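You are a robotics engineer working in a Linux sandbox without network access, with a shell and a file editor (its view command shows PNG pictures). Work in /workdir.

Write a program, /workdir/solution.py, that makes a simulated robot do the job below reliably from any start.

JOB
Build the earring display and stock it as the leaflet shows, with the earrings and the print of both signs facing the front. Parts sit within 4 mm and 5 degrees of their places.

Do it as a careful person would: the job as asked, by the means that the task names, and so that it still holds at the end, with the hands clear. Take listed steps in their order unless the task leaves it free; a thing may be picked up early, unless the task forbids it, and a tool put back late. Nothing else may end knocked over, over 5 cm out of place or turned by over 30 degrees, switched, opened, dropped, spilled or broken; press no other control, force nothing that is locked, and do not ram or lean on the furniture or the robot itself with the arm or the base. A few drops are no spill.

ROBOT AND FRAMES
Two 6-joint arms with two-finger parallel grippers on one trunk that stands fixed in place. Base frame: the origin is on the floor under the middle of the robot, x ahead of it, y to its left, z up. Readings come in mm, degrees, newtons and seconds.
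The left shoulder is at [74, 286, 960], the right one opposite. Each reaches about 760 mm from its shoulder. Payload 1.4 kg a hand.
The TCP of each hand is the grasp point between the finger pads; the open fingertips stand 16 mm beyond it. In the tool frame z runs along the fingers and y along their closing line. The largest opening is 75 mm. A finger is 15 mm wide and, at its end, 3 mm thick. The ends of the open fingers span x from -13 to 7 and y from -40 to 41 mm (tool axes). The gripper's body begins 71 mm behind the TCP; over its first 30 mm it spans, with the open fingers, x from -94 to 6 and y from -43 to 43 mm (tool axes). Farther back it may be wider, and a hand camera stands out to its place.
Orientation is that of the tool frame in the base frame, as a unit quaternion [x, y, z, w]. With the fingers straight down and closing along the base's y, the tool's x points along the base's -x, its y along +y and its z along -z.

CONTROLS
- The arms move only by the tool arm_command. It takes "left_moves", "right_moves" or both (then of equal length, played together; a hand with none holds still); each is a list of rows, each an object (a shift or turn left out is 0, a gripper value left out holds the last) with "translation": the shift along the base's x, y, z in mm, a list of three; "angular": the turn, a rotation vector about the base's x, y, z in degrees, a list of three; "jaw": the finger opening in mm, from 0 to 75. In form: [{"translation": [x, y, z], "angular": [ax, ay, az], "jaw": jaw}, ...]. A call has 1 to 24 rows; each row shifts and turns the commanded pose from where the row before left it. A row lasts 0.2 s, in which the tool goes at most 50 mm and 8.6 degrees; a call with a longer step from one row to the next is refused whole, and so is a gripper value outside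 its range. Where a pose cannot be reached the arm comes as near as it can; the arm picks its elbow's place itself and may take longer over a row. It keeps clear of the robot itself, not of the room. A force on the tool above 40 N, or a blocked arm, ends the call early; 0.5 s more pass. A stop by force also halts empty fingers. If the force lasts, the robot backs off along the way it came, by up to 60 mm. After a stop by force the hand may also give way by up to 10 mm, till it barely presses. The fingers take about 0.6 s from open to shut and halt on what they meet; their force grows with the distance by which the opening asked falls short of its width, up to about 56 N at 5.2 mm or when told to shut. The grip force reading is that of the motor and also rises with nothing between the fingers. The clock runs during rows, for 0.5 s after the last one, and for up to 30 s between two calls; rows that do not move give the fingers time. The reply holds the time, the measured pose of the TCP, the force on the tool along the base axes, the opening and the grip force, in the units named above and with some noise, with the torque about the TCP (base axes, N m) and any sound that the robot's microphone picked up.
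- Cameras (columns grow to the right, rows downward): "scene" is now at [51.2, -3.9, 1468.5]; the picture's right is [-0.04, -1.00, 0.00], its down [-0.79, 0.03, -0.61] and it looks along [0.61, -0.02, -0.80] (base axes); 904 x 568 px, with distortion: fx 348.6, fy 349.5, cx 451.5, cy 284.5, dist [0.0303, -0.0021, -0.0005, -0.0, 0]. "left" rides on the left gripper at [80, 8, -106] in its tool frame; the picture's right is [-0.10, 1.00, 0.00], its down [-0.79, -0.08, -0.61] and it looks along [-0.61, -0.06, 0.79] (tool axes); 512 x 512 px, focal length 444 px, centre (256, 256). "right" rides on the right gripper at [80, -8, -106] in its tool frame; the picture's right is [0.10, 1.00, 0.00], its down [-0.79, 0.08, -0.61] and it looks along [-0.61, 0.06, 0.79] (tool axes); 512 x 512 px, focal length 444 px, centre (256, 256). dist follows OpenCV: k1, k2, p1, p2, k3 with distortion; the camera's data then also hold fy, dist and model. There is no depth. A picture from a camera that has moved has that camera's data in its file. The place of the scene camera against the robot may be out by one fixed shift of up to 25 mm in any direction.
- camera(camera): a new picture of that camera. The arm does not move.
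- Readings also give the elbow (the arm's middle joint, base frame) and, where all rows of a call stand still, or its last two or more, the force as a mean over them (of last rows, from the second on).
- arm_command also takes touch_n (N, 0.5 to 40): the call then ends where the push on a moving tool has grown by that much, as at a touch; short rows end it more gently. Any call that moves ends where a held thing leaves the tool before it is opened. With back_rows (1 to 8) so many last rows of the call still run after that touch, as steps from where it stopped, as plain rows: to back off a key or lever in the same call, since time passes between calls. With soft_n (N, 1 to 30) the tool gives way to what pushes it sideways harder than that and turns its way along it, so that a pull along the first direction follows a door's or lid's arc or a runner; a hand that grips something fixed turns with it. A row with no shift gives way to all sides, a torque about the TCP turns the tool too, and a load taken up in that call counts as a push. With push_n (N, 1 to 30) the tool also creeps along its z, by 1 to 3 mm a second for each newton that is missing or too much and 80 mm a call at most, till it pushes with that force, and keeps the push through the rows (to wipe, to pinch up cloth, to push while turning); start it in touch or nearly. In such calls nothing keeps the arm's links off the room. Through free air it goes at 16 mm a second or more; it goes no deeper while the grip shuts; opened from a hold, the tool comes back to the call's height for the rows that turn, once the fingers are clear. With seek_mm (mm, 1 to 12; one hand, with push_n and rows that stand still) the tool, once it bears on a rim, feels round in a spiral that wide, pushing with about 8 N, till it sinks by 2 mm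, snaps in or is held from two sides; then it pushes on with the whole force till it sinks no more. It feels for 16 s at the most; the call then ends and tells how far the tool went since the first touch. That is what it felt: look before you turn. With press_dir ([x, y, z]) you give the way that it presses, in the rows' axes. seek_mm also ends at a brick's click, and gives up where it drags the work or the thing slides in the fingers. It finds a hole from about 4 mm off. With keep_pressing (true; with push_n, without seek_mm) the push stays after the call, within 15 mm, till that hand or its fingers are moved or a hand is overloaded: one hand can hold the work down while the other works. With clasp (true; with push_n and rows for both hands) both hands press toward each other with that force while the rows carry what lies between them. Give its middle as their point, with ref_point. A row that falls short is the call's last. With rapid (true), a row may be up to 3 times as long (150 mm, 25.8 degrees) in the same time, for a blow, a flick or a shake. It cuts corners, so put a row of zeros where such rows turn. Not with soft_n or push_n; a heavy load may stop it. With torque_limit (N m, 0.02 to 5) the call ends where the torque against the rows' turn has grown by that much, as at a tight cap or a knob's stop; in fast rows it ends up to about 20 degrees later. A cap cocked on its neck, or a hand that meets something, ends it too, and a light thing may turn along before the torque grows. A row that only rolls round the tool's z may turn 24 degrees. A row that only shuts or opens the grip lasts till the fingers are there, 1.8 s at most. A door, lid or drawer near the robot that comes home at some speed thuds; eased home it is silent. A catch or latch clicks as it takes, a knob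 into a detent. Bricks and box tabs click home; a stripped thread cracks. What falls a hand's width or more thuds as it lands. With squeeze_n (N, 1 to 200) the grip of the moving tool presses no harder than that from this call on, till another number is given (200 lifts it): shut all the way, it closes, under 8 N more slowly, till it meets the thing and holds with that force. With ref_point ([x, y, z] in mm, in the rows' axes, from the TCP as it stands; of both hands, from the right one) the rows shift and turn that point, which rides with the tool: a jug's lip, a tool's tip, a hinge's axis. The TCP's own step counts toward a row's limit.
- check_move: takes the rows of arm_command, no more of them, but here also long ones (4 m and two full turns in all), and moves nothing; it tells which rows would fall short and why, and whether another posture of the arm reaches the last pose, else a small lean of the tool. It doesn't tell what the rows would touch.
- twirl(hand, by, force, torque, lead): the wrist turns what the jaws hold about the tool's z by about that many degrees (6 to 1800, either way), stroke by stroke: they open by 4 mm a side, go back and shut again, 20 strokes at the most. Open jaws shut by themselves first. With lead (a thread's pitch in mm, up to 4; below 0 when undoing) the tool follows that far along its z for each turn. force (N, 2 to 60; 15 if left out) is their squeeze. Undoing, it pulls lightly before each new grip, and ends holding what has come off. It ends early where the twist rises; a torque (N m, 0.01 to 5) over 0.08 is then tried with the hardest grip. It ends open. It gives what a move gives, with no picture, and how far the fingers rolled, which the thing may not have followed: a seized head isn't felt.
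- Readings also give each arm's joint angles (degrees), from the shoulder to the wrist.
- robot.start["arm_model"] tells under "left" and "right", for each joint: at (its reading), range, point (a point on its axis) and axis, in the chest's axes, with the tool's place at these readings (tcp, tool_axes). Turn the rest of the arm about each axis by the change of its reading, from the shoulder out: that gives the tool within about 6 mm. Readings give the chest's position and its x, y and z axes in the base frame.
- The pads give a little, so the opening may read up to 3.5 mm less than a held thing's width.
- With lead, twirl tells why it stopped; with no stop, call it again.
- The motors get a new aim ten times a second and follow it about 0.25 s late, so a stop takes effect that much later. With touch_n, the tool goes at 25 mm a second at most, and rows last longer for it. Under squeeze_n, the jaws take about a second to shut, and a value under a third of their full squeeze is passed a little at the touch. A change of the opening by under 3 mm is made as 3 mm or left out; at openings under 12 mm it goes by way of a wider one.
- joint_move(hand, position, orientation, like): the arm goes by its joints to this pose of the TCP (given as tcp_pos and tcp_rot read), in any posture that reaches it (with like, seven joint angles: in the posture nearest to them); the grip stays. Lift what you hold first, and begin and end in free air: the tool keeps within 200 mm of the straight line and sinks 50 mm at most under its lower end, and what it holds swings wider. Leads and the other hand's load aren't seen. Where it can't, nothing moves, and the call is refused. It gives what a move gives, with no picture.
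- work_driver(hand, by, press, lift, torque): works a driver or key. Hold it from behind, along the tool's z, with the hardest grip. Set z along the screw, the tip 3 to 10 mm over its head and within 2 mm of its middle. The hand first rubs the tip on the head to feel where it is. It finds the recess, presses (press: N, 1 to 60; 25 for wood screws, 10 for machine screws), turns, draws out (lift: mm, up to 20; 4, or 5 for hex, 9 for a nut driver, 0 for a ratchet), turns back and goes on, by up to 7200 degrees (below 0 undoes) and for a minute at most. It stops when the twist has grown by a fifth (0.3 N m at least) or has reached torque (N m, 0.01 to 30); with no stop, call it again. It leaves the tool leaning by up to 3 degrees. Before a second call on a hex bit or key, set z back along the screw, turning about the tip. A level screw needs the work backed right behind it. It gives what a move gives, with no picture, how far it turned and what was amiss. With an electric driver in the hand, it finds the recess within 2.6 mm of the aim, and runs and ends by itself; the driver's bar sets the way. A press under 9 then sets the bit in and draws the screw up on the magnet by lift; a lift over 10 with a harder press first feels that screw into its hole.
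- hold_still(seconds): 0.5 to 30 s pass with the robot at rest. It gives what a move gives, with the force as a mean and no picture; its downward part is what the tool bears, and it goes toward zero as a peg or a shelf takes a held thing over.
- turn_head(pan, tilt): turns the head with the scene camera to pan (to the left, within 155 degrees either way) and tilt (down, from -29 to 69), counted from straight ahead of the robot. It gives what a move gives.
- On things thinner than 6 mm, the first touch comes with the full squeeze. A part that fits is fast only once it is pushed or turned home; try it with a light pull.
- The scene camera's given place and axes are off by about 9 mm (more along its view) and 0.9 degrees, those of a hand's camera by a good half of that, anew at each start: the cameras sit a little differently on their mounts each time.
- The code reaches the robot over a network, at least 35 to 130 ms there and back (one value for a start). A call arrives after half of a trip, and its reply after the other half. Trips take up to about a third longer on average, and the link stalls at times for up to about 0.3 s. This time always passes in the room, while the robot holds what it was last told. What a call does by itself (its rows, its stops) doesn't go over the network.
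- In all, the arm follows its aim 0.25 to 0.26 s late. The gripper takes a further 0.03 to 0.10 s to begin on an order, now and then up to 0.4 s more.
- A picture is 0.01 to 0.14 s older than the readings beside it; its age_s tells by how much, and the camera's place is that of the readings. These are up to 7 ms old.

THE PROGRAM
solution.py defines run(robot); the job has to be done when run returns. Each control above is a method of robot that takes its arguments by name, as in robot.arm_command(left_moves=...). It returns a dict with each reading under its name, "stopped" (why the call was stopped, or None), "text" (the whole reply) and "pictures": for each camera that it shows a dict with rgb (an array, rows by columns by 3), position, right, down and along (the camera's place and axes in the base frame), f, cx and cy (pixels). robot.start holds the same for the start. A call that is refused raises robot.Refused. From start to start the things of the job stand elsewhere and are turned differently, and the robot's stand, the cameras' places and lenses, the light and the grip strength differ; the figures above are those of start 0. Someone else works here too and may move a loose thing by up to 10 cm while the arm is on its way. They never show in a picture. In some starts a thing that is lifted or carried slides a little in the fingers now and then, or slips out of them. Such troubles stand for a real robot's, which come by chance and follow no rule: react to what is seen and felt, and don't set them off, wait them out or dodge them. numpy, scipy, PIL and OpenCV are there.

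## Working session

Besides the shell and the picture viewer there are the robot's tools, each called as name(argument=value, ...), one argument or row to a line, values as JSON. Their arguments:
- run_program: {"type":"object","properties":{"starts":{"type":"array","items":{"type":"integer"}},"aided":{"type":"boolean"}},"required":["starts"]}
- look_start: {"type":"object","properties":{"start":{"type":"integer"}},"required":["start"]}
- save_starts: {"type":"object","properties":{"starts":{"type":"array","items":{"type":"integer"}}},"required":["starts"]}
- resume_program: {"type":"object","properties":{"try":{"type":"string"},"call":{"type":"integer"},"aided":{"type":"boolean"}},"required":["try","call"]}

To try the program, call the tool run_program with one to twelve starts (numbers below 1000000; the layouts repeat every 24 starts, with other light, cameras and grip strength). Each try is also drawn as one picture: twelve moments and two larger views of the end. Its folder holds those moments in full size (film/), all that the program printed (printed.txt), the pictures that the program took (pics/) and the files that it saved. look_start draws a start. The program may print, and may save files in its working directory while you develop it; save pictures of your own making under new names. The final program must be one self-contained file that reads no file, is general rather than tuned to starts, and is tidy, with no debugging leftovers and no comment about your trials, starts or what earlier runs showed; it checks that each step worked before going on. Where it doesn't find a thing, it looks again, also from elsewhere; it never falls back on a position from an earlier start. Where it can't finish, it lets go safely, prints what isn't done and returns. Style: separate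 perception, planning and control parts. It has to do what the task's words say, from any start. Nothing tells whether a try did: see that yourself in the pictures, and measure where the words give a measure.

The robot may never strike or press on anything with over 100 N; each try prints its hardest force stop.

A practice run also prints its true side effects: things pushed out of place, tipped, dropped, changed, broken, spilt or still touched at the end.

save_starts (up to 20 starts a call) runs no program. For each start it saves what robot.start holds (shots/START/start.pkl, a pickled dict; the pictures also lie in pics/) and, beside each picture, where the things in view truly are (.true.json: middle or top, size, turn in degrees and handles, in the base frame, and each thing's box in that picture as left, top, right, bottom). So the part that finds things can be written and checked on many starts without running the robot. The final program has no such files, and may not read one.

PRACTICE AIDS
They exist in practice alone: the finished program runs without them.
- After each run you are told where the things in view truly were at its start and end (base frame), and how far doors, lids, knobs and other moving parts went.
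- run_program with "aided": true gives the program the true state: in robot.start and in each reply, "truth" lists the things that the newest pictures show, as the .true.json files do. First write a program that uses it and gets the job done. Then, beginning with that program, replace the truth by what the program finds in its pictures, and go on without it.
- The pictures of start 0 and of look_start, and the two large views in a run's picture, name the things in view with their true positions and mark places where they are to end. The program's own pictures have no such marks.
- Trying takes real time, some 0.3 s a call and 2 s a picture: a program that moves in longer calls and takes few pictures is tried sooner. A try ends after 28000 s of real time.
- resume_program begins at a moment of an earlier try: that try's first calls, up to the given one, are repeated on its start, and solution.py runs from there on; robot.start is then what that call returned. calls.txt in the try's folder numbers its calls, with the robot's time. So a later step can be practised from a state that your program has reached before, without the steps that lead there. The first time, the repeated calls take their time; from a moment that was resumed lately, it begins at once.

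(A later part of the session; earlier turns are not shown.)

```bash
cd /workdir/dev; cat src/b_models.py
```

```text
# ======================================================================================
# Model of the robot
# ======================================================================================
# Joints: heading, shoulder, elbow, wrist pitch, wrist yaw, roll.

HANDS = ('left', 'right')
SIGN = {'left': 1, 'right': -1}
OTHER = {'left': 'right', 'right': 'left'}
ROOT = {hand: np.array([60., 300 * SIGN[hand], 960]) for hand in HANDS}
SHOULDER_OUT, UPPER_ARM, FOREARM, WRIST, ELBOW_SET = 20., 264., 252.24, 74., 13.76
HUB = np.array([-44., 0, -166.3])
JOINT_LOW = np.array([-110, -80, 24, -87, -87, -117.])
JOINT_HIGH = np.array([110, 115, 168, 87, 87, 117.])
PARKED = {'left': np.array([52, -9, 107, 72, 0, 0.]), 'right': np.array([-22, -18, 112, 76, 0, 0.])}
MOUNT = {'left': nudge([79.6, 7.7, -106.2, -28.43, -31.34, 91.76]),
         'right': nudge([79.6, -7.7, -106.2, -30.57, -27.72, 81.08])}
FOCAL, PIXELS = 444.4, 512
TIP = 15.
WIDE_OPEN = 75.


def arm_links(hand, q):
    """Tool pose, and the shoulder, elbow, wrist and wrist motor, for one or many postures."""
    heading, shoulder, elbow, pitch, yaw, roll = np.moveaxis(np.radians(q), -1, 0)[..., None]
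    out = np.cos(heading) * X + np.sin(heading) * Y
    side = np.cos(heading) * Y - np.sin(heading) * X

    def lean(angle):
        return np.sin(angle) * out + np.cos(angle) * Z

    at_shoulder = ROOT[hand] + SHOULDER_OUT * out
    at_elbow = at_shoulder + UPPER_ARM * lean(shoulder)
    at_wrist = at_elbow + FOREARM * lean(shoulder + elbow - ELBOW_SET * RAD)
    link, inward = lean(shoulder + elbow + pitch), lean(shoulder + elbow + pitch + np.pi / 2)
    hub = at_wrist + WRIST * link
    z = np.cos(yaw) * link + np.sin(yaw) * side
    across = np.cos(yaw) * side - np.sin(yaw) * link
    x = np.cos(roll) * inward + np.sin(roll) * across
    y = np.cos(roll) * across - np.sin(roll) * inward
    T = np.zeros(x.shape[:-1] + (4, 4))
    T[..., :3, :] = np.stack([x, y, z, hub - HUB[0] * x - HUB[2] * z], -1)
    T[..., 3, 3] = 1
    return T, at_shoulder, at_elbow, at_wrist, hub - 68 * inward


def tool_pose(hand, q):
    return arm_links(hand, q)[0]


def joints_for(hand, T):
    """The posture for one or many tool poses; the elbow goes below its range if out of reach."""
    x, z = T[..., :3, 0], T[..., :3, 2]
    hub = T[..., :3, 3] + T[..., :3, :3] @ HUB - ROOT[hand]
    heading = np.arctan2(hub[..., 1], hub[..., 0])[..., None]
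    out = np.cos(heading) * X + np.sin(heading) * Y
    side = np.cos(heading) * Y - np.sin(heading) * X
    pitch = np.arctan2((z * out).sum(-1), z[..., 2]) % (2 * np.pi)
    yaw = np.arcsin(np.clip((z * side).sum(-1), -1, 1))
    r = (hub * out).sum(-1) - WRIST * np.sin(pitch) - SHOULDER_OUT
    h = hub[..., 2] - WRIST * np.cos(pitch)
    cosine = (r * r + h * h - UPPER_ARM ** 2 - FOREARM ** 2) / (2 * UPPER_ARM * FOREARM)
    bend = np.arccos(np.clip(cosine, -1, 1)) - np.maximum(cosine - 1, 0)
    shoulder = np.arctan2(r, h) - np.arctan2(FOREARM * np.sin(bend), UPPER_ARM + FOREARM * np.cos(bend))
    elbow = bend + ELBOW_SET * RAD
    inward = np.cos(pitch)[..., None] * out - np.sin(pitch)[..., None] * Z
    roll = np.arctan2((x * np.cross(z, inward)).sum(-1), (x * inward).sum(-1))
    return np.degrees(np.stack([heading[..., 0], shoulder, elbow, pitch - shoulder - elbow, yaw, roll], -1))


def joint_slack(q):
    """Degrees to the nearest limit; the last ones of the elbow add little reach and count less."""
    bent = q[..., 2] - JOINT_LOW[2]
    return np.minimum(np.minimum(q - JOINT_LOW, JOINT_HIGH - q).min(-1), bent * (bent.clip(0) + 20) / 100)


def jacobian(hand, q):
    """Change of the tool pose for one degree of each joint."""
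    T = tool_pose(hand, np.vstack([q, q + 1e-3 * np.eye(6)]))
    D = inverse(T[0]) @ T[1:]
    return np.vstack([D[:, :3, 3].T, np.array([D[:, 2, 1], D[:, 0, 2], D[:, 1, 0]]) / RAD]) * 1e3


def within_limits(hand, q, low, high):
    """The posture between limits that comes nearest to the tool pose of another; the tool rather leans than falls short."""
    tool, weights = tool_pose(hand, q), np.array([1, 1, 1, 1.5, 1.5, 1.5])
    free = np.ones(6, bool)
    while not ((q >= low) & (q <= high)).all():
        free &= (q > low) & (q < high)
        q = q.clip(low, high)
        for _ in range(2):
            J = (jacobian(hand, q) * weights[:, None])[:, free]
            q[free] += np.linalg.solve(J.T @ J + .1 * np.eye(free.sum()), J.T @ (gap(tool_pose(hand, q), tool) * weights))
    return q


def leverage(hand, q, point):
    """The joint torques, in N mm, for a force at a point and a torque."""
    T, J = tool_pose(hand, q), jacobian(hand, q)
    turning = (T[:3, :3] @ J[3:]).T
    return np.c_[(T[:3, :3] @ J[:3]).T / RAD + np.cross(turning, point - T[:3, 3]), turning]


def sag(hand, q):
    """How far the links give under their own weight, which the motors do not read."""
    T, _, elbow, wrist, _ = arm_links(hand, q)
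    out = np.stack([np.cos(q[..., 0] * RAD), np.sin(q[..., 0] * RAD)], -1)
    palm = T[..., :3, 3] + T[..., :3, :3] @ [-28, 0, -119]
    r = [((p - ROOT[hand])[..., :2] * out).sum(-1) for p in (elbow, wrist, palm)]
    give = np.zeros(q.shape)
    give[..., 1] = 6e-4 * (1.2 * r[0] + .9 * r[1] + r[2])
    give[..., 3] = 4e-3 * (r[2] - r[1])
    return give


# A finger in tool axes, y counted outward from its pad: rows of (z, x from, x to, thickness).
FINGER = np.array([[15, -5.5, 6.5, 2.7], [-13, -31, 6.5, 7.5], [-52, -91, 6.5, 24], [-68, -93, 7, 28]])
PALM = grid((-84, 3), (-43, 43), (-90, -55))


def finger_points():
    points = []
    for a, b in zip(FINGER, FINGER[1:]):
        for z, x0, x1, thick in dots(a, b, 6 if a[0] > 0 else 13)[int(a[0] < 0):]:
            points += [(x0, 0, z), (x1, 0, z), *dots((x0, thick, z), (x1, thick, z), 11)]
    return np.array(points)


FINGER_POINTS = finger_points()
HAND_BALLS = np.array([*[(x, y, -78, 14) for x in (-73, -54, -35, -15) for y in (-32, -11, 11, 32)],
                       *[(-44, 0, z, 31) for z in range(-105, -200, -18)], (-83, 0, -100, 19),
                       *[(x, 0, -128, 9) for x in range(-5, 80, 12)], (88, 0, -117, 25)], float)


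def finger_pair(points, opening):
    outward = points + (0, opening / 2, 0)
    return [outward, outward * (1, -1, 1)]


def arm_balls(hand, q):
    """Centres and radii of balls that cover the links behind the hand."""
    _, shoulder, elbow, wrist, motor = arm_links(hand, q)
    centres = [motor, *np.linspace(wrist, elbow, 7), *np.linspace(elbow, shoulder, 5)[1:]]
    return np.stack(centres, -2), np.array([46, 45, 36, 36, 38, 40, 44, 52, 44, 44, 46, 55.])


def hand_cloud(tool, opening):
    """Centres and radii of balls that stand for the hand."""
    fingers = np.vstack(finger_pair(FINGER_POINTS, opening))
    return carry(tool, np.vstack([fingers, HAND_BALLS[:, :3]])), np.r_[np.zeros(len(fingers)), HAND_BALLS[:, 3]]


def arm_cloud(hand, q, opening):
    (points, radii), (links, link_radii) = hand_cloud(tool_pose(hand, q), opening), arm_balls(hand, q)
    return np.concatenate([points, links], -2), np.r_[radii, link_radii]


def hand_hulls(opening):
    """Convex pieces, in tool axes, of the fingers and the palm."""
    rings = [grid((x0, x1), (0, thick), (z,)) for z, x0, x1, thick in FINGER]
    return [PALM] + [hull for a, b in zip(rings, rings[1:]) for hull in finger_pair(np.vstack([a, b]), opening)]


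# ======================================================================================
# Models of the parts
# ======================================================================================
# A part's origin is the middle of its underside; x runs to the viewer's right, y to the back.

class Shape:
    """Boxes for clearance and occlusion, and dots along the edges that a camera can see."""

    def __init__(self, boxes, edges):
        self.low, self.high = np.array(boxes, float).transpose(1, 0, 2)
        self.bounds = np.array([self.low.min(0), self.high.max(0)])
        self.middle, self.size = self.bounds.mean(0), self.bounds[1] - self.bounds[0]
        rows = []
        for number, (a, b, face, other_face, rim) in enumerate(edges):
            if other_face[2] > face[2]:
                face, other_face = other_face, face
            count = max(1, round(length(b - a) / (3 if length(b - a) < 80 else 4.5) - .5))
            rows += [np.r_[point, (b - a) / length(b - a), face, other_face, rim, number]
                     for point in np.linspace(a, b, count + 2)[1:-1]]
        rows = np.reshape(rows, (-1, 14))
        self.points, self.tangent, self.face, self.other_face = np.split(rows[:, :12], 4, axis=1)
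        self.rim, self.edge = rows[:, 12] > 0, rows[:, 13].astype(int)

    def hides(self, eye, points):
        ray = (points - eye)[:, None] + 1e-9
        a, b = (self.low - eye) / ray, (self.high - eye) / ray
        enter, leave = np.minimum(a, b).max(2), np.maximum(a, b).min(2)
        return ((enter < leave) & (enter < 1) & (leave > 0)).any(1)

    def footprint(self, pitch=1000):
        ring = grid(*self.bounds.T[:2], (0,))[[0, 1, 3, 2, 0]]
        return np.vstack([dots(a, b, pitch)[1:] for a, b in zip(ring, ring[1:])])

    def distance(self, points):
        beyond = np.maximum(self.low - points[:, None], points[:, None] - self.high)
        return (length(np.maximum(beyond, 0)) + np.minimum(beyond.max(2), 0)).min(1)


def box_edges(low, high):
    edges, span, axes = [], np.array([low, high], float), np.eye(3)
    for k, a, b in itertools.product(range(3), (0, 1), (0, 1)):
        i, j = (k + 1) % 3, (k + 2) % 3
        ends = span.copy()
        ends[:, i], ends[:, j] = span[a, i], span[b, j]
        edges.append((*ends, axes[i] * (2 * a - 1), axes[j] * (2 * b - 1), False))
    return edges


def rim_edges(middle, width, depth, up=Z):
    edges = []
    for (normal, along, a, b), way in itertools.product(((X, Y, width, depth), (Y, X, depth, width)), (-1, 1)):
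        centre = middle + way * normal * a / 2
        edges.append((centre - along * b / 2, centre + along * b / 2, up, -way * normal, True))
    return edges


def block(width, depth, height, slots=()):
    box = (-width / 2, -depth / 2, 0), (width / 2, depth / 2, height)
    rims = [edge for x, y, w, d in slots for edge in rim_edges(np.array([x, y, height]), w, d)]
    return Shape([box], box_edges(*box) + rims)


def plate_edges(outline, half):
    """The edges of a plate whose outline runs clockwise as seen from the side that 'half', half its thickness, points to."""
    across, ways = half / length(half), np.roll(outline, -1, 0) - outline
    normals = np.cross(across, ways / length(ways)[:, None])
    edges = []
    for k, point in enumerate(outline):
        edges += [(point + way * half, point + ways[k] + way * half, normals[k], way * across, False) for way in (1, -1)]
        if np.cross(ways[k - 1], ways[k]) @ across < 0:
            edges.append((point - half, point + half, normals[k - 1], normals[k], False))
    return edges


SIDE_X, SIDE_Y, PRICE_Y, CARD_X = 85., 17., -80., 37.
STEP_FRONT = (-72, -29.4, 13.1, 53.1)
STEP_TOP = (31.8, 73.8, 115.8)
TENON_Y, TENON_LENGTH, TENON_HEIGHT = (-52, -9.6, 32.8), 14.8, 12.
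NOTCH_Y, NOTCH_WIDTH, NOTCH_FLOOR, POST_TOP = 63.3, 6.5, 199.5, 215.
HALVING_WIDTH, HALVING_DEPTH = 8., 12.


def stepped_side():
    outline, boxes = [(-72, 0)], []
    for front, back, top, middle in zip(STEP_FRONT, STEP_FRONT[1:], STEP_TOP, TENON_Y):
        a, b, tip = middle - TENON_LENGTH / 2, middle + TENON_LENGTH / 2, top + TENON_HEIGHT
        outline += [(front, top), (a, top), (a, tip), (b, tip), (b, top), (back, top)]
        boxes += [((-3, front, 0), (3, 72, top)), ((-3, a, top), (3, b, tip))]
    front, a, b = STEP_FRONT[3], NOTCH_Y - NOTCH_WIDTH / 2, NOTCH_Y + NOTCH_WIDTH / 2
    outline += [(front, POST_TOP), (a, POST_TOP), (a, NOTCH_FLOOR), (b, NOTCH_FLOOR), (b, POST_TOP),
                (72, POST_TOP), (72, 0)]
    boxes += [((-3, front, 0), (3, 72, NOTCH_FLOOR)), ((-3, front, 0), (3, a, POST_TOP)),
              ((-3, b, 0), (3, 72, POST_TOP))]
    return Shape(boxes, plate_edges(np.c_[np.zeros(len(outline)), outline], 3 * X))


def header_sign():
    a, b, outline = SIDE_X - HALVING_WIDTH / 2, SIDE_X + HALVING_WIDTH / 2, []
    for x0, x1 in ((-b, -a), (a, b)):
        outline += [(x0, 0), (x0, HALVING_DEPTH), (x1, HALVING_DEPTH), (x1, 0)]
    outline += [(110, 0), (110, 44), (-110, 44), (-110, 0)]
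    boxes = [((x0, -2.5, z), (x1, 2.5, 44)) for x0, x1, z in ((-110, 110, HALVING_DEPTH), (-110, -b, 0), (-a, a, 0), (b, 110, 0))]
    return Shape(boxes, plate_edges(np.insert(outline, 1, 0, axis=1), 2.5 * Y))


# Slots as (x, y, width, depth).
SLOTS = {'base': [(-SIDE_X, SIDE_Y, 7, 146), (SIDE_X, SIDE_Y, 7, 146), (0, PRICE_Y, 52, 3)],
         'shelf': [(-SIDE_X, 0, 7, 17), (SIDE_X, 0, 7, 17), (-CARD_X, 0, 57, 3), (CARD_X, 0, 57, 3)]}
REST_SLOTS = [*[(x, y, 57, 3) for y in (-105.5, -35.5) for x in (-87, 0, 87)], (0, 35, 52, 3), (0, 105.5, 222, 6)]
SHAPES = {
    'base': block(230, 200, 20, SLOTS['base']),
    'side': stepped_side(),
    'shelf': block(200, 36, 12, SLOTS['shelf']),
    'card': block(55, 2, 60),
    'price': block(50, 2, 42),
    'header': header_sign(),
    'side rest': block(130, 165, 14),
    'card rest': block(260, 250, 18, REST_SLOTS),
}

# How the parts come: name, rest, and place in that rest.
SUPPLY = [('side 1', 'side rest', shift(-40, 0, 4)), ('side 2', 'side rest', shift(40, 0, 4)),
          *[(f'card {3 * row + column + 1}', 'card rest', shift(87 * (column - 1), 70 * row - 105.5, 4))
            for row in range(2) for column in range(3)],
          ('price', 'card rest', shift(0, 35, 4)), ('header', 'card rest', shift(0, 105.5, 4))]
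SIDES, SHELVES, CARDS = ([f'{kind} {k + 1}' for k in range(count)] for kind, count in (('side', 2), ('shelf', 3), ('card', 6)))
# The leaflet's cards, left and right, from the bottom shelf up.
STOCK = (('pink', 'teal'), ('white', 'pink'), ('teal', 'white'))
SLOT_DEPTH = {'side': 12., 'price': 12., 'card': 9.}
CARD_LEAN = 6.


def kind_of(name):
    return name.rstrip(' 0123456789')


def shape_of(name):
    return SHAPES[kind_of(name)]


def thickness_of(name):
    return shape_of(name).size[:2].min()


def apart(name, spots, other, other_spot):
    """The widest gap, seen from above, between a thing at many spots and another thing; below zero if they overlap."""
    def one_way(box, visitor, T):
        points = carry(T, shape_of(visitor).footprint())[..., :2]
        return (np.maximum(points.min(-2), -points.max(-2)) - shape_of(box).size[:2] / 2).max(-1)

    return np.maximum(one_way(other, name, inverse(flat(other_spot)) @ flat(spots)),
                      one_way(name, other, flat(spots * (0, 0, -1)) @ flat((other_spot - spots * (1, 1, 0)))))
```

```bash
cd /workdir/dev; cat src/f_planning.py
```

```text
# ======================================================================================
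# Planning: clearance, routes, viewpoints and grips
# ======================================================================================

FAR = 45.
JAW_PLAY = 16.
STAND_OFF, LIFT = 32., 30.
FORK_OPEN, FORK_NARROW, FORK_DEPTH = 27., 14., 9.
ROBOT_BODY = Shape([((-300, -470, 0), (163, 470, 852)), ((-100, -60, 0), (90, 60, 1600))], [])


def room_to_body(hand, postures, opening):
    points, radii = arm_cloud(hand, postures, opening)
    return (ROBOT_BODY.distance(points.reshape(-1, 3)).reshape(len(postures), -1) - radii)[:, :-4].min(1)


class Space:
    """Everything that one arm, and what it holds, could run into."""

    def __init__(self, belief, hand, fence, ignore=(), alone=False):
        self.belief, self.hand = belief, hand
        held = belief.riders(hand)
        self.load = np.vstack([np.zeros((0, 3))] + [carry(belief.relative(name, hand), shape_of(name).points[::3])
                                                    for name in held if name not in ignore])
        self.solids = [(shape_of(name), inverse(belief.world(name)))
                       for name in belief.things() if name not in held and name not in ignore]
        self.solids += [(fence, np.eye(4)), (ROBOT_BODY, np.eye(4))]
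        self.top = belief.world('table')[2, 3]
        self.balls, self.radii = np.zeros((0, 3)), np.zeros(0)
        if not alone:
            self.avoid_other_arm(belief.true_joints(OTHER[hand]))

    def avoid_other_arm(self, q):
        other = OTHER[self.hand]
        balls, radii = arm_cloud(other, q, self.belief.opening[other])
        keep = (radii > 0) | (np.arange(len(radii)) % 7 == 0)
        self.balls, self.radii = np.vstack([self.balls, balls[keep]]), np.r_[self.radii, radii[keep] + 14]

    def cloud(self, postures, opening):
        points, radii = arm_cloud(self.hand, postures, opening)
        return (np.concatenate([carry(tool_pose(self.hand, postures), self.load), points], 1),
                np.r_[np.zeros(len(self.load)), radii])

    def room_to_other_arm(self, postures, opening):
        points, radii = self.cloud(postures, opening)
        keep = (radii > 0) | (np.arange(len(radii)) % 5 == 0)
        apart = cdist(points[:, keep].reshape(-1, 3), self.balls) - self.radii
        return (apart.min(1, initial=FAR + 60).reshape(len(postures), -1) - radii[keep]).min(1)

    def room(self, points, radii):
        """The least distance to the table and the solids, up to FAR, for each of many clouds of balls."""
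        every, every_radius = points.reshape(-1, 3), np.tile(radii, len(points))
        room = np.minimum(every[:, 2] - self.top - every_radius + 4 * (every_radius == 0), FAR)
        for shape, to_shape in self.solids:
            local = carry(to_shape, every)
            near = (np.abs(local - shape.middle) - shape.size / 2).max(1) - every_radius < room
            if shape is ROBOT_BODY:
                near &= np.tile(np.arange(len(radii)) < len(radii) - 4, len(points))
            room[near] = np.minimum(room[near], shape.distance(local[near]) - every_radius[near])
        return room.reshape(len(points), -1).min(1)

    def clearance(self, postures, opening):
        room = self.room(*self.cloud(postures, opening))
        return np.minimum(room, self.room_to_other_arm(postures, opening)) if len(self.balls) else room

    def slack(self, postures):
        """By how many degrees the joints are from their limits, and the elbow from the robot's neck."""
        elbow = np.abs(arm_links(self.hand, postures)[2][..., :2])
        to_neck = length((elbow - ROBOT_BODY.high[1, :2]).clip(0)) - 55
        return np.minimum(joint_slack(self.belief.as_read(self.hand, postures)), to_neck / 4)

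    def reach(self, tools):
        return self.slack(joints_for(self.hand, tools))


JOINT_COST = np.array([8, 8, 7, 4, 3, 2.])


def travel(q0, q1):
    """Roughly how far the hand goes between two postures."""
    return length((q1 - q0) * JOINT_COST)


def route(space, start, goal, opening):
    """Postures to go through, by straight moves of the joints, from start to goal."""
    ends = np.array([start, goal])
    end_room, end_places = space.clearance(ends, opening), tool_pose(space.hand, ends)[:, :3, 3]
    for margin in (28, 18, 10, 6):
        def free(a, b):
            postures = np.linspace(a, b, int(travel(a, b) / 14) + 2)
            away = cdist(tool_pose(space.hand, postures)[:, :3, 3], end_places)
            needed = np.minimum(margin, (end_room - 2 + .25 * (away - 8).clip(0)).min(1))
            return all((space.clearance(postures[k::4], opening) > needed[k::4]).all() for k in range(min(4, len(postures))))

        path = [start, goal] if free(start, goal) else detour(space, start, goal, free)
        if path:
            k = 0
            while k < len(path) - 2:
                if free(path[k], path[k + 2]):
                    del path[k + 1]
                else:
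                    k += 1
            return path[1:]
    raise NoWay(f'no free way for the {space.hand} arm')


def detour(space, start, goal, free):
    """Grows a tree of free moves from each end, mostly upward and back, until the two meet."""
    trees = [[start]], [[goal]]
    for attempt in range(160):
        tree, other_tree = trees[attempt % 2], trees[1 - attempt % 2]
        branch = tree[0 if attempt < 16 else RANDOM.integers(len(tree))]
        lift = pose(RANDOM.normal((-25, 0, 55), 10 + min(attempt, 45)))
        q = joints_for(space.hand, lift @ tool_pose(space.hand, branch[-1]))
        q[3:] += RANDOM.normal(0, min(attempt / 2, 18), 3)
        q[2] = max(q[2], JOINT_LOW[2] + 6)
        if attempt > 16 and attempt % 6 < 2:
            q = branch[-1] + RANDOM.uniform(0, .6, 6) ** 2 * (PARKED[space.hand] - branch[-1])
        if space.slack(q) < 1 or not free(branch[-1], q):
            continue
        tree.append(branch + [q])
        for other in sorted(other_tree, key=lambda path: travel(path[-1], q))[:2] + other_tree[-1:]:
            if free(q, other[-1]):
                path = tree[-1] + other[::-1]
                return path[::-1] if attempt % 2 else path
    return None


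def viewpoints(space, target, opening, near=170, far=380):
    """Free postures from which the hand's camera has the target in the open part of its picture."""
    count = 12000
    heading, down = RANDOM.uniform(-130, 130, count), RANDOM.uniform(8, 80, count)
    angles = np.c_[heading, down + 90, RANDOM.normal(90, 22, count)]
    aside = np.c_[RANDOM.normal(8, 6, count), RANDOM.normal(0, 6, count)]
    sight = Rotation.from_euler('ZYZ', angles, degrees=True)
    cameras = np.tile(np.eye(4), (count, 1, 1))
    cameras[:, :3, :3] = (sight * Rotation.from_euler('XY', -aside, degrees=True)).as_matrix()
    cameras[:, :3, 3] = target - sight.apply(Z) * RANDOM.uniform(near, far, (count, 1))
    postures = joints_for(space.hand, cameras @ inverse(space.belief.local[f'{space.hand} camera']))
    postures, free = postures[(space.slack(postures) > 5) & (np.abs(postures[:, 4]) < 70)], []
    for first in range(0, len(postures), 150):
        if len(free) < 60:
            free += list(postures[first:first + 150][space.clearance(postures[first:first + 150], opening) > 24])
    return free[:60]


def foresee(belief, hand, q, names):
    """The belief as sure as it would be after a picture from this posture, and how many dots that would show."""
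    belief = belief.copy()
    belief.set_joints(hand, belief.as_read(hand, q))
    spots = dots_of_things(belief, [View(belief, hand)], names)
    information = spots.by_state.T * (.35 * spots.weight) @ spots.by_state
    belief.cov = np.linalg.solve(np.eye(len(information)) + belief.cov @ information, belief.cov)
    return belief, len(spots.weight)


def doubt_after(belief, hand, q, names, concern):
    belief, count = foresee(belief, hand, q, names)
    rows = concern(belief)
    return np.sqrt(np.trace(rows @ belief.cov @ rows.T)) * (1 + 40 / (10 + count))


def ranked_views(space, target, names, concern, **distances):
    """Postures for a look at the named things, the most telling first."""
    belief, hand = space.belief, space.hand
    postures = viewpoints(space, target, belief.opening[hand], **distances)
    here = belief.true_joints(hand)
    return sorted(postures, key=lambda q: doubt_after(belief, hand, q, names, concern) * (1 + travel(here, q) / 5000))


def pinch(point, tilt, across, flip):
    """Tool pose that pinches a plate along 'across', leaning in its plane, with the lowest fingertip corner at point."""
    along = np.cross(across, Z)
    z = np.sin(tilt * RAD) * along - np.cos(tilt * RAD) * Z
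    y = flip * across
    return pose(point - TIP * z + 6 * abs(np.sin(tilt * RAD)) * Z, np.c_[np.cross(y, z), y, z])


@functools.cache
def grips_for(kind):
    """Tool poses in the part's own axes, and their costs."""
    shape = SHAPES[kind]
    if kind == 'side':
        grips = [(pinch(np.array([0, y, z]), -tilt, X, -1), np.hypot(y - 28, z - 55) / 25 + abs(tilt - 40) / 25)
                 for tilt in (20, 30, 40, 50, 60, 70) for y, z in ((35, 75), (25, 55), (10, 52), (-5, 48), (-12, 36))]
    else:
        bite, offsets, reach = {'card': (14, (0, -8, 8), 8), 'price': (14, (0, -8, 8), 8),
                                'header': (20, (0, -20, 20, -40, 40, -60, 60), 25),
                                'shelf': (10, (0, -15, 15, -30, 30, -45, 45), 20)}[kind]
        grips = [(pinch(np.array([x, 0, shape.size[2] - bite]), tilt, Y, flip), abs(x) / reach + abs(tilt) / 15)
                 for x in offsets for tilt in range(-56, 57, 8) for flip in (1, -1)]
    poses, costs = (np.array(column) for column in zip(*grips))
    points, radii = hand_cloud(np.array([poses, poses @ shift(z=-STAND_OFF)]), thickness_of(kind) + JAW_PLAY)
    room = (shape.distance(points.reshape(-1, 3)).reshape(points.shape[:-1]) - radii).min((0, 2))
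    return poses[room > 3.5], (costs + 3 / room.clip(3.5))[room > 3.5]


def fetching(belief, name, grips):
    """The tool poses on the way of picking a thing up, each with the play of the jaws there."""
    tools = belief.world(name) @ grips
    return [(tools, JAW_PLAY), (tools @ shift(z=-STAND_OFF), JAW_PLAY), (shift(z=LIFT) @ tools, 0)]


def delivering(goals, grips):
    tools = goals[..., None, :, :] @ grips
    return [(some, 0) for some in tools[:-1]] + [(tools[-1], JAW_PLAY), (tools[-1] @ shift(z=-STAND_OFF), JAW_PLAY)]


def awkwardness(space, thickness, stages, costs):
    """Adds to the grips' costs how near they come to the joints' limits and to things; infinite if too near."""
    costs = costs.copy()
    postures = [joints_for(space.hand, tools) for tools, _ in stages]
    for slack in map(space.slack, postures):
        costs += np.where(slack > 1.5, 3 / slack.clip(1.5), np.inf)
    for some, (_, play) in zip(postures, stages):
        able = np.isfinite(costs)
        if able.any():
            room = space.clearance(some[able], thickness + play)
            costs[able] += np.where(room > 3.5, 3 / room.clip(3.5), np.inf)
    return costs


def easiest(belief, fence, name, thickness, poses, stages, costs):
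    """The cost, hand and tool pose that do best through all stages."""
    choices = []
    for hand in HANDS:
        total = awkwardness(Space(belief, hand, fence, ignore=[name], alone=True), thickness, stages, costs)
        choices.append((total.min(), hand, poses[total.argmin()]))
    return min(choices, key=lambda choice: choice[0])


def choose_grip(belief, fence, name, goals, toe=(0, 0, 0)):
    """The cost, hand and grip that suit best both where a thing is and at the goals; near its toe if possible."""
    poses, costs = grips_for(kind_of(name))
    return easiest(belief, fence, name, thickness_of(name), poses,
                   fetching(belief, name, poses) + delivering(np.array(goals), poses),
                   costs + length(poses[:, :2, 3] - toe[:2]) / 70)


def choose_play(space, thickness, tool):
    """How much wider than a thing the jaws open, to have about as much room outside as inside."""
    postures = joints_for(space.hand, np.array([tool @ shift(z=-back) for back in (7, 20, STAND_OFF)]))
    return max(JAW_PLAY + np.arange(0, 17, 4), key=lambda play: min(play / 2, space.clearance(postures, thickness + play).min()))


def way_out(space, tool, opening):
    """Where to draw the hand back to, in the plane of its pads: clear of all things, and along its fingers if that will do."""
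    angles, ways = grid(range(-60, 61, 20), (STAND_OFF, 1.5 * STAND_OFF)).T
    steps = -np.c_[np.sin(angles * RAD), 0 * angles, np.cos(angles * RAD)] * ways[:, None]
    tools = np.array([[tool @ pose(share * step) for share in (.25, .5, .75, 1)] for step in steps])
    postures = joints_for(space.hand, tools)
    merit = space.clearance(postures.reshape(-1, 6), opening).reshape(-1, 4).clip(max=6).sum(1)
    merit += space.clearance(postures[:, -1], 0).clip(max=12) + 2 * space.slack(postures).min(1).clip(max=1)
    return tools[(merit - np.abs(angles) / 15 - ways / 12).argmax(), -1]


def choose_fork(belief, fence, card):
    """The cost, hand and pose, in the upright card's axes, of open fingers that straddle its top.

    Under the header the hand has to lean to the front.
    """
    point = Z * (SHAPES['card'].size[2] - FORK_DEPTH)
    cases = grid(range(-40, 41, 8), (1, -1), range(0, 21, 4))
    poses = np.array([turn_about(point + Z * FORK_DEPTH / 2, X, lean) @ pinch(point, tilt, Y, flip) for tilt, flip, lean in cases])
    here = belief.world(belief.parent[card]) @ upright(belief, card)
    stages = [(shift(z=height) @ here @ poses, 0) for height in (0, STAND_OFF)]
    stages += [(here @ poses @ turn_about(HUB, Z, roll), FORK_NARROW - FORK_OPEN) for roll in (-11, 11)]
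    return easiest(belief, fence, card, FORK_OPEN, poses, stages, np.abs(cases[:, 0]) / 20 + cases[:, 2] / 20)
```

```bash
cd /workdir/dev; cat exp.py; cat st2.py; cat src/f_seats.py; grep -n "def card_lean" -A42 src/d_vision.py; grep -n "def upright" -A8 src/*.py
```

```text
class Exp(Righting):
    def run(self):
        self.straddle()
        for k in range(4):
            self.hands.say('TRIAL',k); lean=self.lean()
            if lean is not None and abs(lean)<LEAN_ALLOWED and k<3:
                way=1 if k==1 else -1
                self.creep_to(way*(5+self.lean_left(way))); self.creep_to(0); lean=self.lean()
            if lean is None or abs(lean)>LEAN_ALLOWED: self.push(lean or 6); self.creep_to(0)
        self.lean()
        self.arm.set_jaw(FORK_OPEN, squeeze=5); self.lean()
        self.arm.glide(shift(z=STAND_OFF) @ self.belief.world(self.hand), 4)
_tidy0=Job.tidy_cards
def _tidy(self):
    self.leaning_cards()
    for card in CARDS:
        cost, hand, fork = choose_fork(self.belief, self.bench.fence, card)
        self.hands.say('STAND', card, hand, cost, fork[:3, 3], fork[:3, 2])
        if np.isfinite(cost): Exp(self.hands,card,hand,fork).run()
    _tidy0(self)
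Job.tidy_cards=_tidy
import re,sys,glob
for run in sys.argv[1:]:
    f=glob.glob('/workdir/runs/%s*/say.txt'%run)[0]; out=[]
    for l in open(f):
        w=l.split()
        if ' STAND ' in l: out.append(w[0]+' c'+w[3]+w[4][0]+' '+w[-1]+':')
        elif 'TRIAL' in l: out.append('   T'+w[2])
        elif out and ' lean card' in l:
            m=re.search(r'card \d (\S+) (?:T\[(\d+),.*/(\d+)|-)$',l.strip())
            if m: out[-1]+=' %s/%s'%(m[1][:4].rstrip('.'),m[3])
        elif out and w[1:2]==['jaw']: out[-1]+='(%.0f,%.1f)'%(float(w[2]),float(w[3]))
        elif out and w[1:2]==['pushed']: out[-1]+='(%.1f)'%float(w[2])
        elif out and w[1:2]==['swing']: out[-1]+=' s%.1f'%float(w[3])
        elif out and w[1:2]==['open']: out[-1]+=' open'+''.join(w[2:])
        elif 'LEANS' in l: out.append(l.strip())
    print(run); print('\n'.join(out))
# ======================================================================================
# Planning: where each part belongs and how it goes in
# ======================================================================================

class Seat:
    """A part's place, given by where its two lower ends come to rest in what holds it.

    The seat's axes: x along the part, y across it, z up.  Nothing is chamfered, so the part goes in
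    aslant: the end called 'end' (-1 or 1 along x) comes first, with the other one higher by 'rise'.
    """

    def __init__(self, name, ends, depth, rise):
        self.name, self.kind, self.ends, self.depth, self.rise = name, kind_of(name), ends, depth, rise
        self.holders = list(dict.fromkeys(holder for holder, _ in ends))
        self.bridges = len(self.holders) == 2
        self.half = SIDE_X if self.bridges else SHAPES[self.kind].size[:2].max() / 2
        self.axes = turn(Z, 90 if self.kind == 'side' else 0)
        self.parent = 'base' if self.bridges else self.holders[0]
        self.roll = {'shelf': -4, 'header': 3}.get(self.kind, 0)
        self.feels = X + Y if self.kind == 'shelf' else Y
        self.hover, self.end = 7, 1

    def stages(self):
        """The header goes into the sides' notches first; then its own notches go over the sides."""
        if self.kind != 'header':
            return [self]
        halving = Seat(self.name, [(holder, point - HALVING_DEPTH * Z) for holder, point in self.ends], HALVING_DEPTH, 5)
        halving.feels, halving.hover, halving.roll, halving.end = X, 4, 0, self.end
        return [self, halving]

    def frame(self, belief):
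        a, b = (carry(belief.world(holder), np.array(point)) for holder, point in self.ends)
        x = (b - a) / length(b - a)
        y = np.cross(Z, x) / length(np.cross(Z, x))
        return pose((a + b) / 2, np.c_[x, y, np.cross(x, y)])

    def part(self, belief):
        """The part's pose in the seat's axes."""
        return inverse(self.frame(belief)) @ belief.world(self.name) @ self.axes

    def tilt(self, belief):
        return gap(np.eye(4), self.part(belief))[3:]

    def placed(self, belief, part=np.eye(4)):
        """The part's pose in the room, from its pose in the seat's axes."""
        return self.frame(belief) @ part @ self.axes.T

    def tip(self, end):
        return X * self.half * end

    def miss(self, belief, end):
        """How far one end of the part is from its place."""
        holder, point = self.ends[end > 0]
        way = carry(belief.world(self.name) @ self.axes, self.tip(end)) - carry(belief.world(holder), np.array(point))
        return way @ self.frame(belief)[:3, :3]

    def caught(self, belief, end):
        along, across, height = self.miss(belief, end)
        return abs(along) < 20 and abs(across) < 2.5 and -15 < height < self.depth - 2.5

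    def holds(self, belief):
        return self.caught(belief, -1) and self.caught(belief, 1)

    def possible(self, belief):
        """No end can lie deeper than its place, nor below the rim unless it is in line."""
        misses = [self.miss(belief, end) for end in (-1, 1)]
        return all(z > -2.5 and (z > self.depth - 4 or abs(y) < 3.5) for _, y, z in misses if self.kind != 'header')

    def home(self, belief, end):
        """Where one end of the part belongs, in the seat's axes; leaning holders shift it a little."""
        holder, point = self.ends[end > 0]
        return carry(inverse(self.frame(belief)) @ belief.world(holder), np.array(point)) - self.tip(end)

    def slanted(self, end, place, other_y, other_z, roll=0):
        """A pose in the seat's axes, given the shift of one end and the other end's y and z."""
        yaw, pitch = np.degrees(end * (place[1:] - np.array([other_y, other_z])) / 2 / self.half)
        return pose(place + self.tip(end)) @ turn(Z, yaw) @ turn(Y, -pitch) @ turn(X, roll) @ pose(-self.tip(end))

    def landing(self, end):
        """Where an end is set down: off its place to the side from which an edge of it catches."""
        return self.feels * (end, 1, 0) * {'shelf': 2.2, 'header': 1.5}[self.kind] if self.bridges else -X * end * 7.

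    def approach(self, height):
        place = self.landing(self.end) + Z * (self.depth + height)
        return self.slanted(self.end, place, place[1], place[2] + self.rise, self.roll)

    def goals(self, belief):
        return np.array([self.placed(belief, self.approach(25)), self.placed(belief, self.approach(-4)),
                         self.stages()[-1].placed(belief)])

    def best_grip(self, belief, fence):
        """The cost, hand and grip for putting the part in; also settles which end goes in first."""
        choices = []
        for self.end in (-1, 1):
            toe = carry(self.axes, self.tip(self.end))
            choices.append((*choose_grip(belief, fence, self.name, self.goals(belief), toe), self.end))
        *choice, self.end = min(choices, key=lambda choice: choice[0])
        return choice

    def sensitivity(self, belief):
        """How the two ends' misses change with the state."""
        return np.vstack([(transfer(self.axes @ pose(self.tip(end))) @ belief.sensitivity(self.name, holder))[:3]
                          for end, (holder, _) in zip((-1, 1), self.ends)])

    def concern(self, belief):
        return self.sensitivity(belief) * np.c_[[1 if self.bridges else .6, 1, .7] * 2]

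    def bind(self, belief):
        """Takes in that both ends of the part lie in their places, up to their play."""
        belief.take_in(self.sensitivity(belief), -np.r_[self.miss(belief, -1), self.miss(belief, 1)], (.7, 1, .4) * 2)
        if self.kind == 'shelf':
            belief.take_in(belief.sensitivity(self.name, 'base')[3:4], -self.tilt(belief)[:1], [.15])


def slot_seat(name, holder, x, y, rise):
    kind = kind_of(name)
    along = (Y if kind == 'side' else X) * SHAPES[kind].size[:2].max() / 2
    middle = np.array([x, y, shape_of(holder).size[2] - SLOT_DEPTH[kind]])
    return Seat(name, [(holder, middle - along), (holder, middle + along)], SLOT_DEPTH[kind], rise)


def shelf_seat(name, level):
    return Seat(name, [(side, (0, TENON_Y[level], STEP_TOP[level])) for side in SIDES], TENON_HEIGHT, 20)


def seats_in_order(belief, colours):
    """The leaflet's steps.  The farthest shelf gets the easiest seat, and the cards go in from the top row down."""
    shelves = sorted(SHELVES, key=lambda name: -belief.spot(name)[0])
    seats = [slot_seat(SIDES[way > 0], 'base', way * SIDE_X, SIDE_Y, 18) for way in (1, -1)]
    seats += [shelf_seat(name, level) for level, name in enumerate(shelves)]
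    cards = list(CARDS)
    for level, way in itertools.product((2, 1, 0), (1, -1)):
        cards.remove(card := next(name for name in cards if colours[name] == STOCK[level][way > 0]))
        seats.append(slot_seat(card, shelves[level], way * CARD_X, 0, 11))
    notches = [(side, (0, NOTCH_Y, NOTCH_FLOOR)) for side in SIDES]
    return seats + [slot_seat('price', 'base', 0, PRICE_Y, 12), Seat('header', notches, POST_TOP - NOTCH_FLOOR, 14)]
270:def card_lean(belief, views, card):
271-    """How far a card leans to the front in its slot, which the belief takes in.  None if the pictures do not tell."""
272-    results, spread = [], [.7, .3, .3, .7, .2, .5]
273-    for lean in np.linspace(-CARD_LEAN, CARD_LEAN, 7):
274-        trial = belief.copy()
275-        trial.put(card, belief.parent[card], upright(belief, card, lean), spread)
276-        fit = Fit(trial, lambda guess: dots_of_things(guess, views, [card]))
277-        results.append((fit.share() - .01 * fit.surprise ** 2, gap(upright(belief, card), fit.belief.local[card])[3]))
278-    share, lean = max(results)
279-    if share < max([.35] + [rival for rival, other in results if abs(other - lean) > 3.2]) + .1:
280-        return None
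281-    belief.put(card, belief.parent[card], upright(belief, card, lean), spread)
282-    return lean
src/d_vision.py:263:def upright(belief, card, lean=0):
src/d_vision.py-264-    """A card's pose in its shelf; it may lean to the front by an angle."""
src/d_vision.py-265-    depth = SLOT_DEPTH['card']
src/d_vision.py-266-    place = shift(np.sign(belief.local[card][0, 3]) * CARD_X, 0, SHAPES['shelf'].size[2] - depth)
src/d_vision.py-267-    return place @ turn_about(depth / 2 * Z, X, lean)
src/d_vision.py-268-
src/d_vision.py-269-
src/d_vision.py-270-def card_lean(belief, views, card):
src/d_vision.py-271-    """How far a card leans to the front in its slot, which the belief takes in.  None if the pictures do not tell."""
```

```bash
cd /workdir/dev; python3 st2.py ../runs/031_start33 2>&1 | cut -c1-330 | head -24; ls ../runs | tail -8; df -h /workdir | tail -1
```

```text
../runs/031_start33
676 LEANS [5.9, 6.0, 6.0, 6.1, 5.9, 5.9] ['/6', '/6', '/6', '/6', '/6', '/6']
676 c1l [0.,0.3,-0.9]: 5.83/6 5.79/6 5.81/6 open
   T0 5.90/6 5.73/6(5.3) 0.63/1(2.1) -2.4/2(-0.1) open
   T1 -0.0/0 open open -5.4/5 1.65/1(2.4) 1.63/1(2.0) 1.67/1(1.0) 4.92/6(0.2) open
   T2 5.85/6 1.30/1(2.5) -5.9/6(-0.8) open
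   T3 -5.9/6 -0.1/1(3.4) 6.05/6(1.1) open 5.89/6 5.88/6
734 c2r [-0.1,0.3,-0.9]: 6.14/6 5.48/6 6.12/6 open
   T0 6.03/6 5.75/6(5.8) None/2(2.9) -5.9/6(-0.6) open
   T1 None/6 None/6(3.9) None/6(0.3) -5.9/6(-1.6) open
   T2 None/6 -5.8/6(2.7) open
   T3 None/6 -5.8/6(3.3) open None/6 -5.8/6
783 c3r [0.,0.2,-1.]: 6.00/6 6.00/6 4.67/6 open
   T0 5.97/6 4.99/5(4.6) 0.51/0(1.8) -2.1/2(-0.3) -5.9/6(-1.0) open
   T1 -5.9/6 -3.4/3(3.2) 5.79/6(-0.1) open
   T2 5.96/6 3.10/3(3.2) -1.7/2(-0.2) -2.4/2(-0.7) open
   T3 0.08/0 0.04/0 -0.0/0
824 c4r [0.,0.1,-1.]: 6.25/6 6.17/6 6.09/6 open
   T0 6.15/6 5.45/5(5.0) 0.07/0(1.4) -1.9/2(-0.5) -2.6/3(-1.0) open
   T1 -2.4/3 open open -5.5/6 0.33/0(1.9) 6.14/6(0.3) open
   T2 6.10/6 2.16/2(2.5) -2.5/3(-0.9) open
   T3 None/4 2.22/2(2.6) -2.0/2(-0.5) -2.9/3(-1.2) open -2.9/3 -2.7/3
878 c5l [0.,0.1,-1.]: 6.10/6 6.08/6 6.14/6 open
   T0 6.05/6 5.32/5(4.6) 0.33/0(1.0) -2.5/3(-0.9) open
027_start32
027_start5
028_start27
028_start31
028_start50
029_start52
030_start52
031_start33
/dev/vda        252G  9.4G   72G  12% /
```

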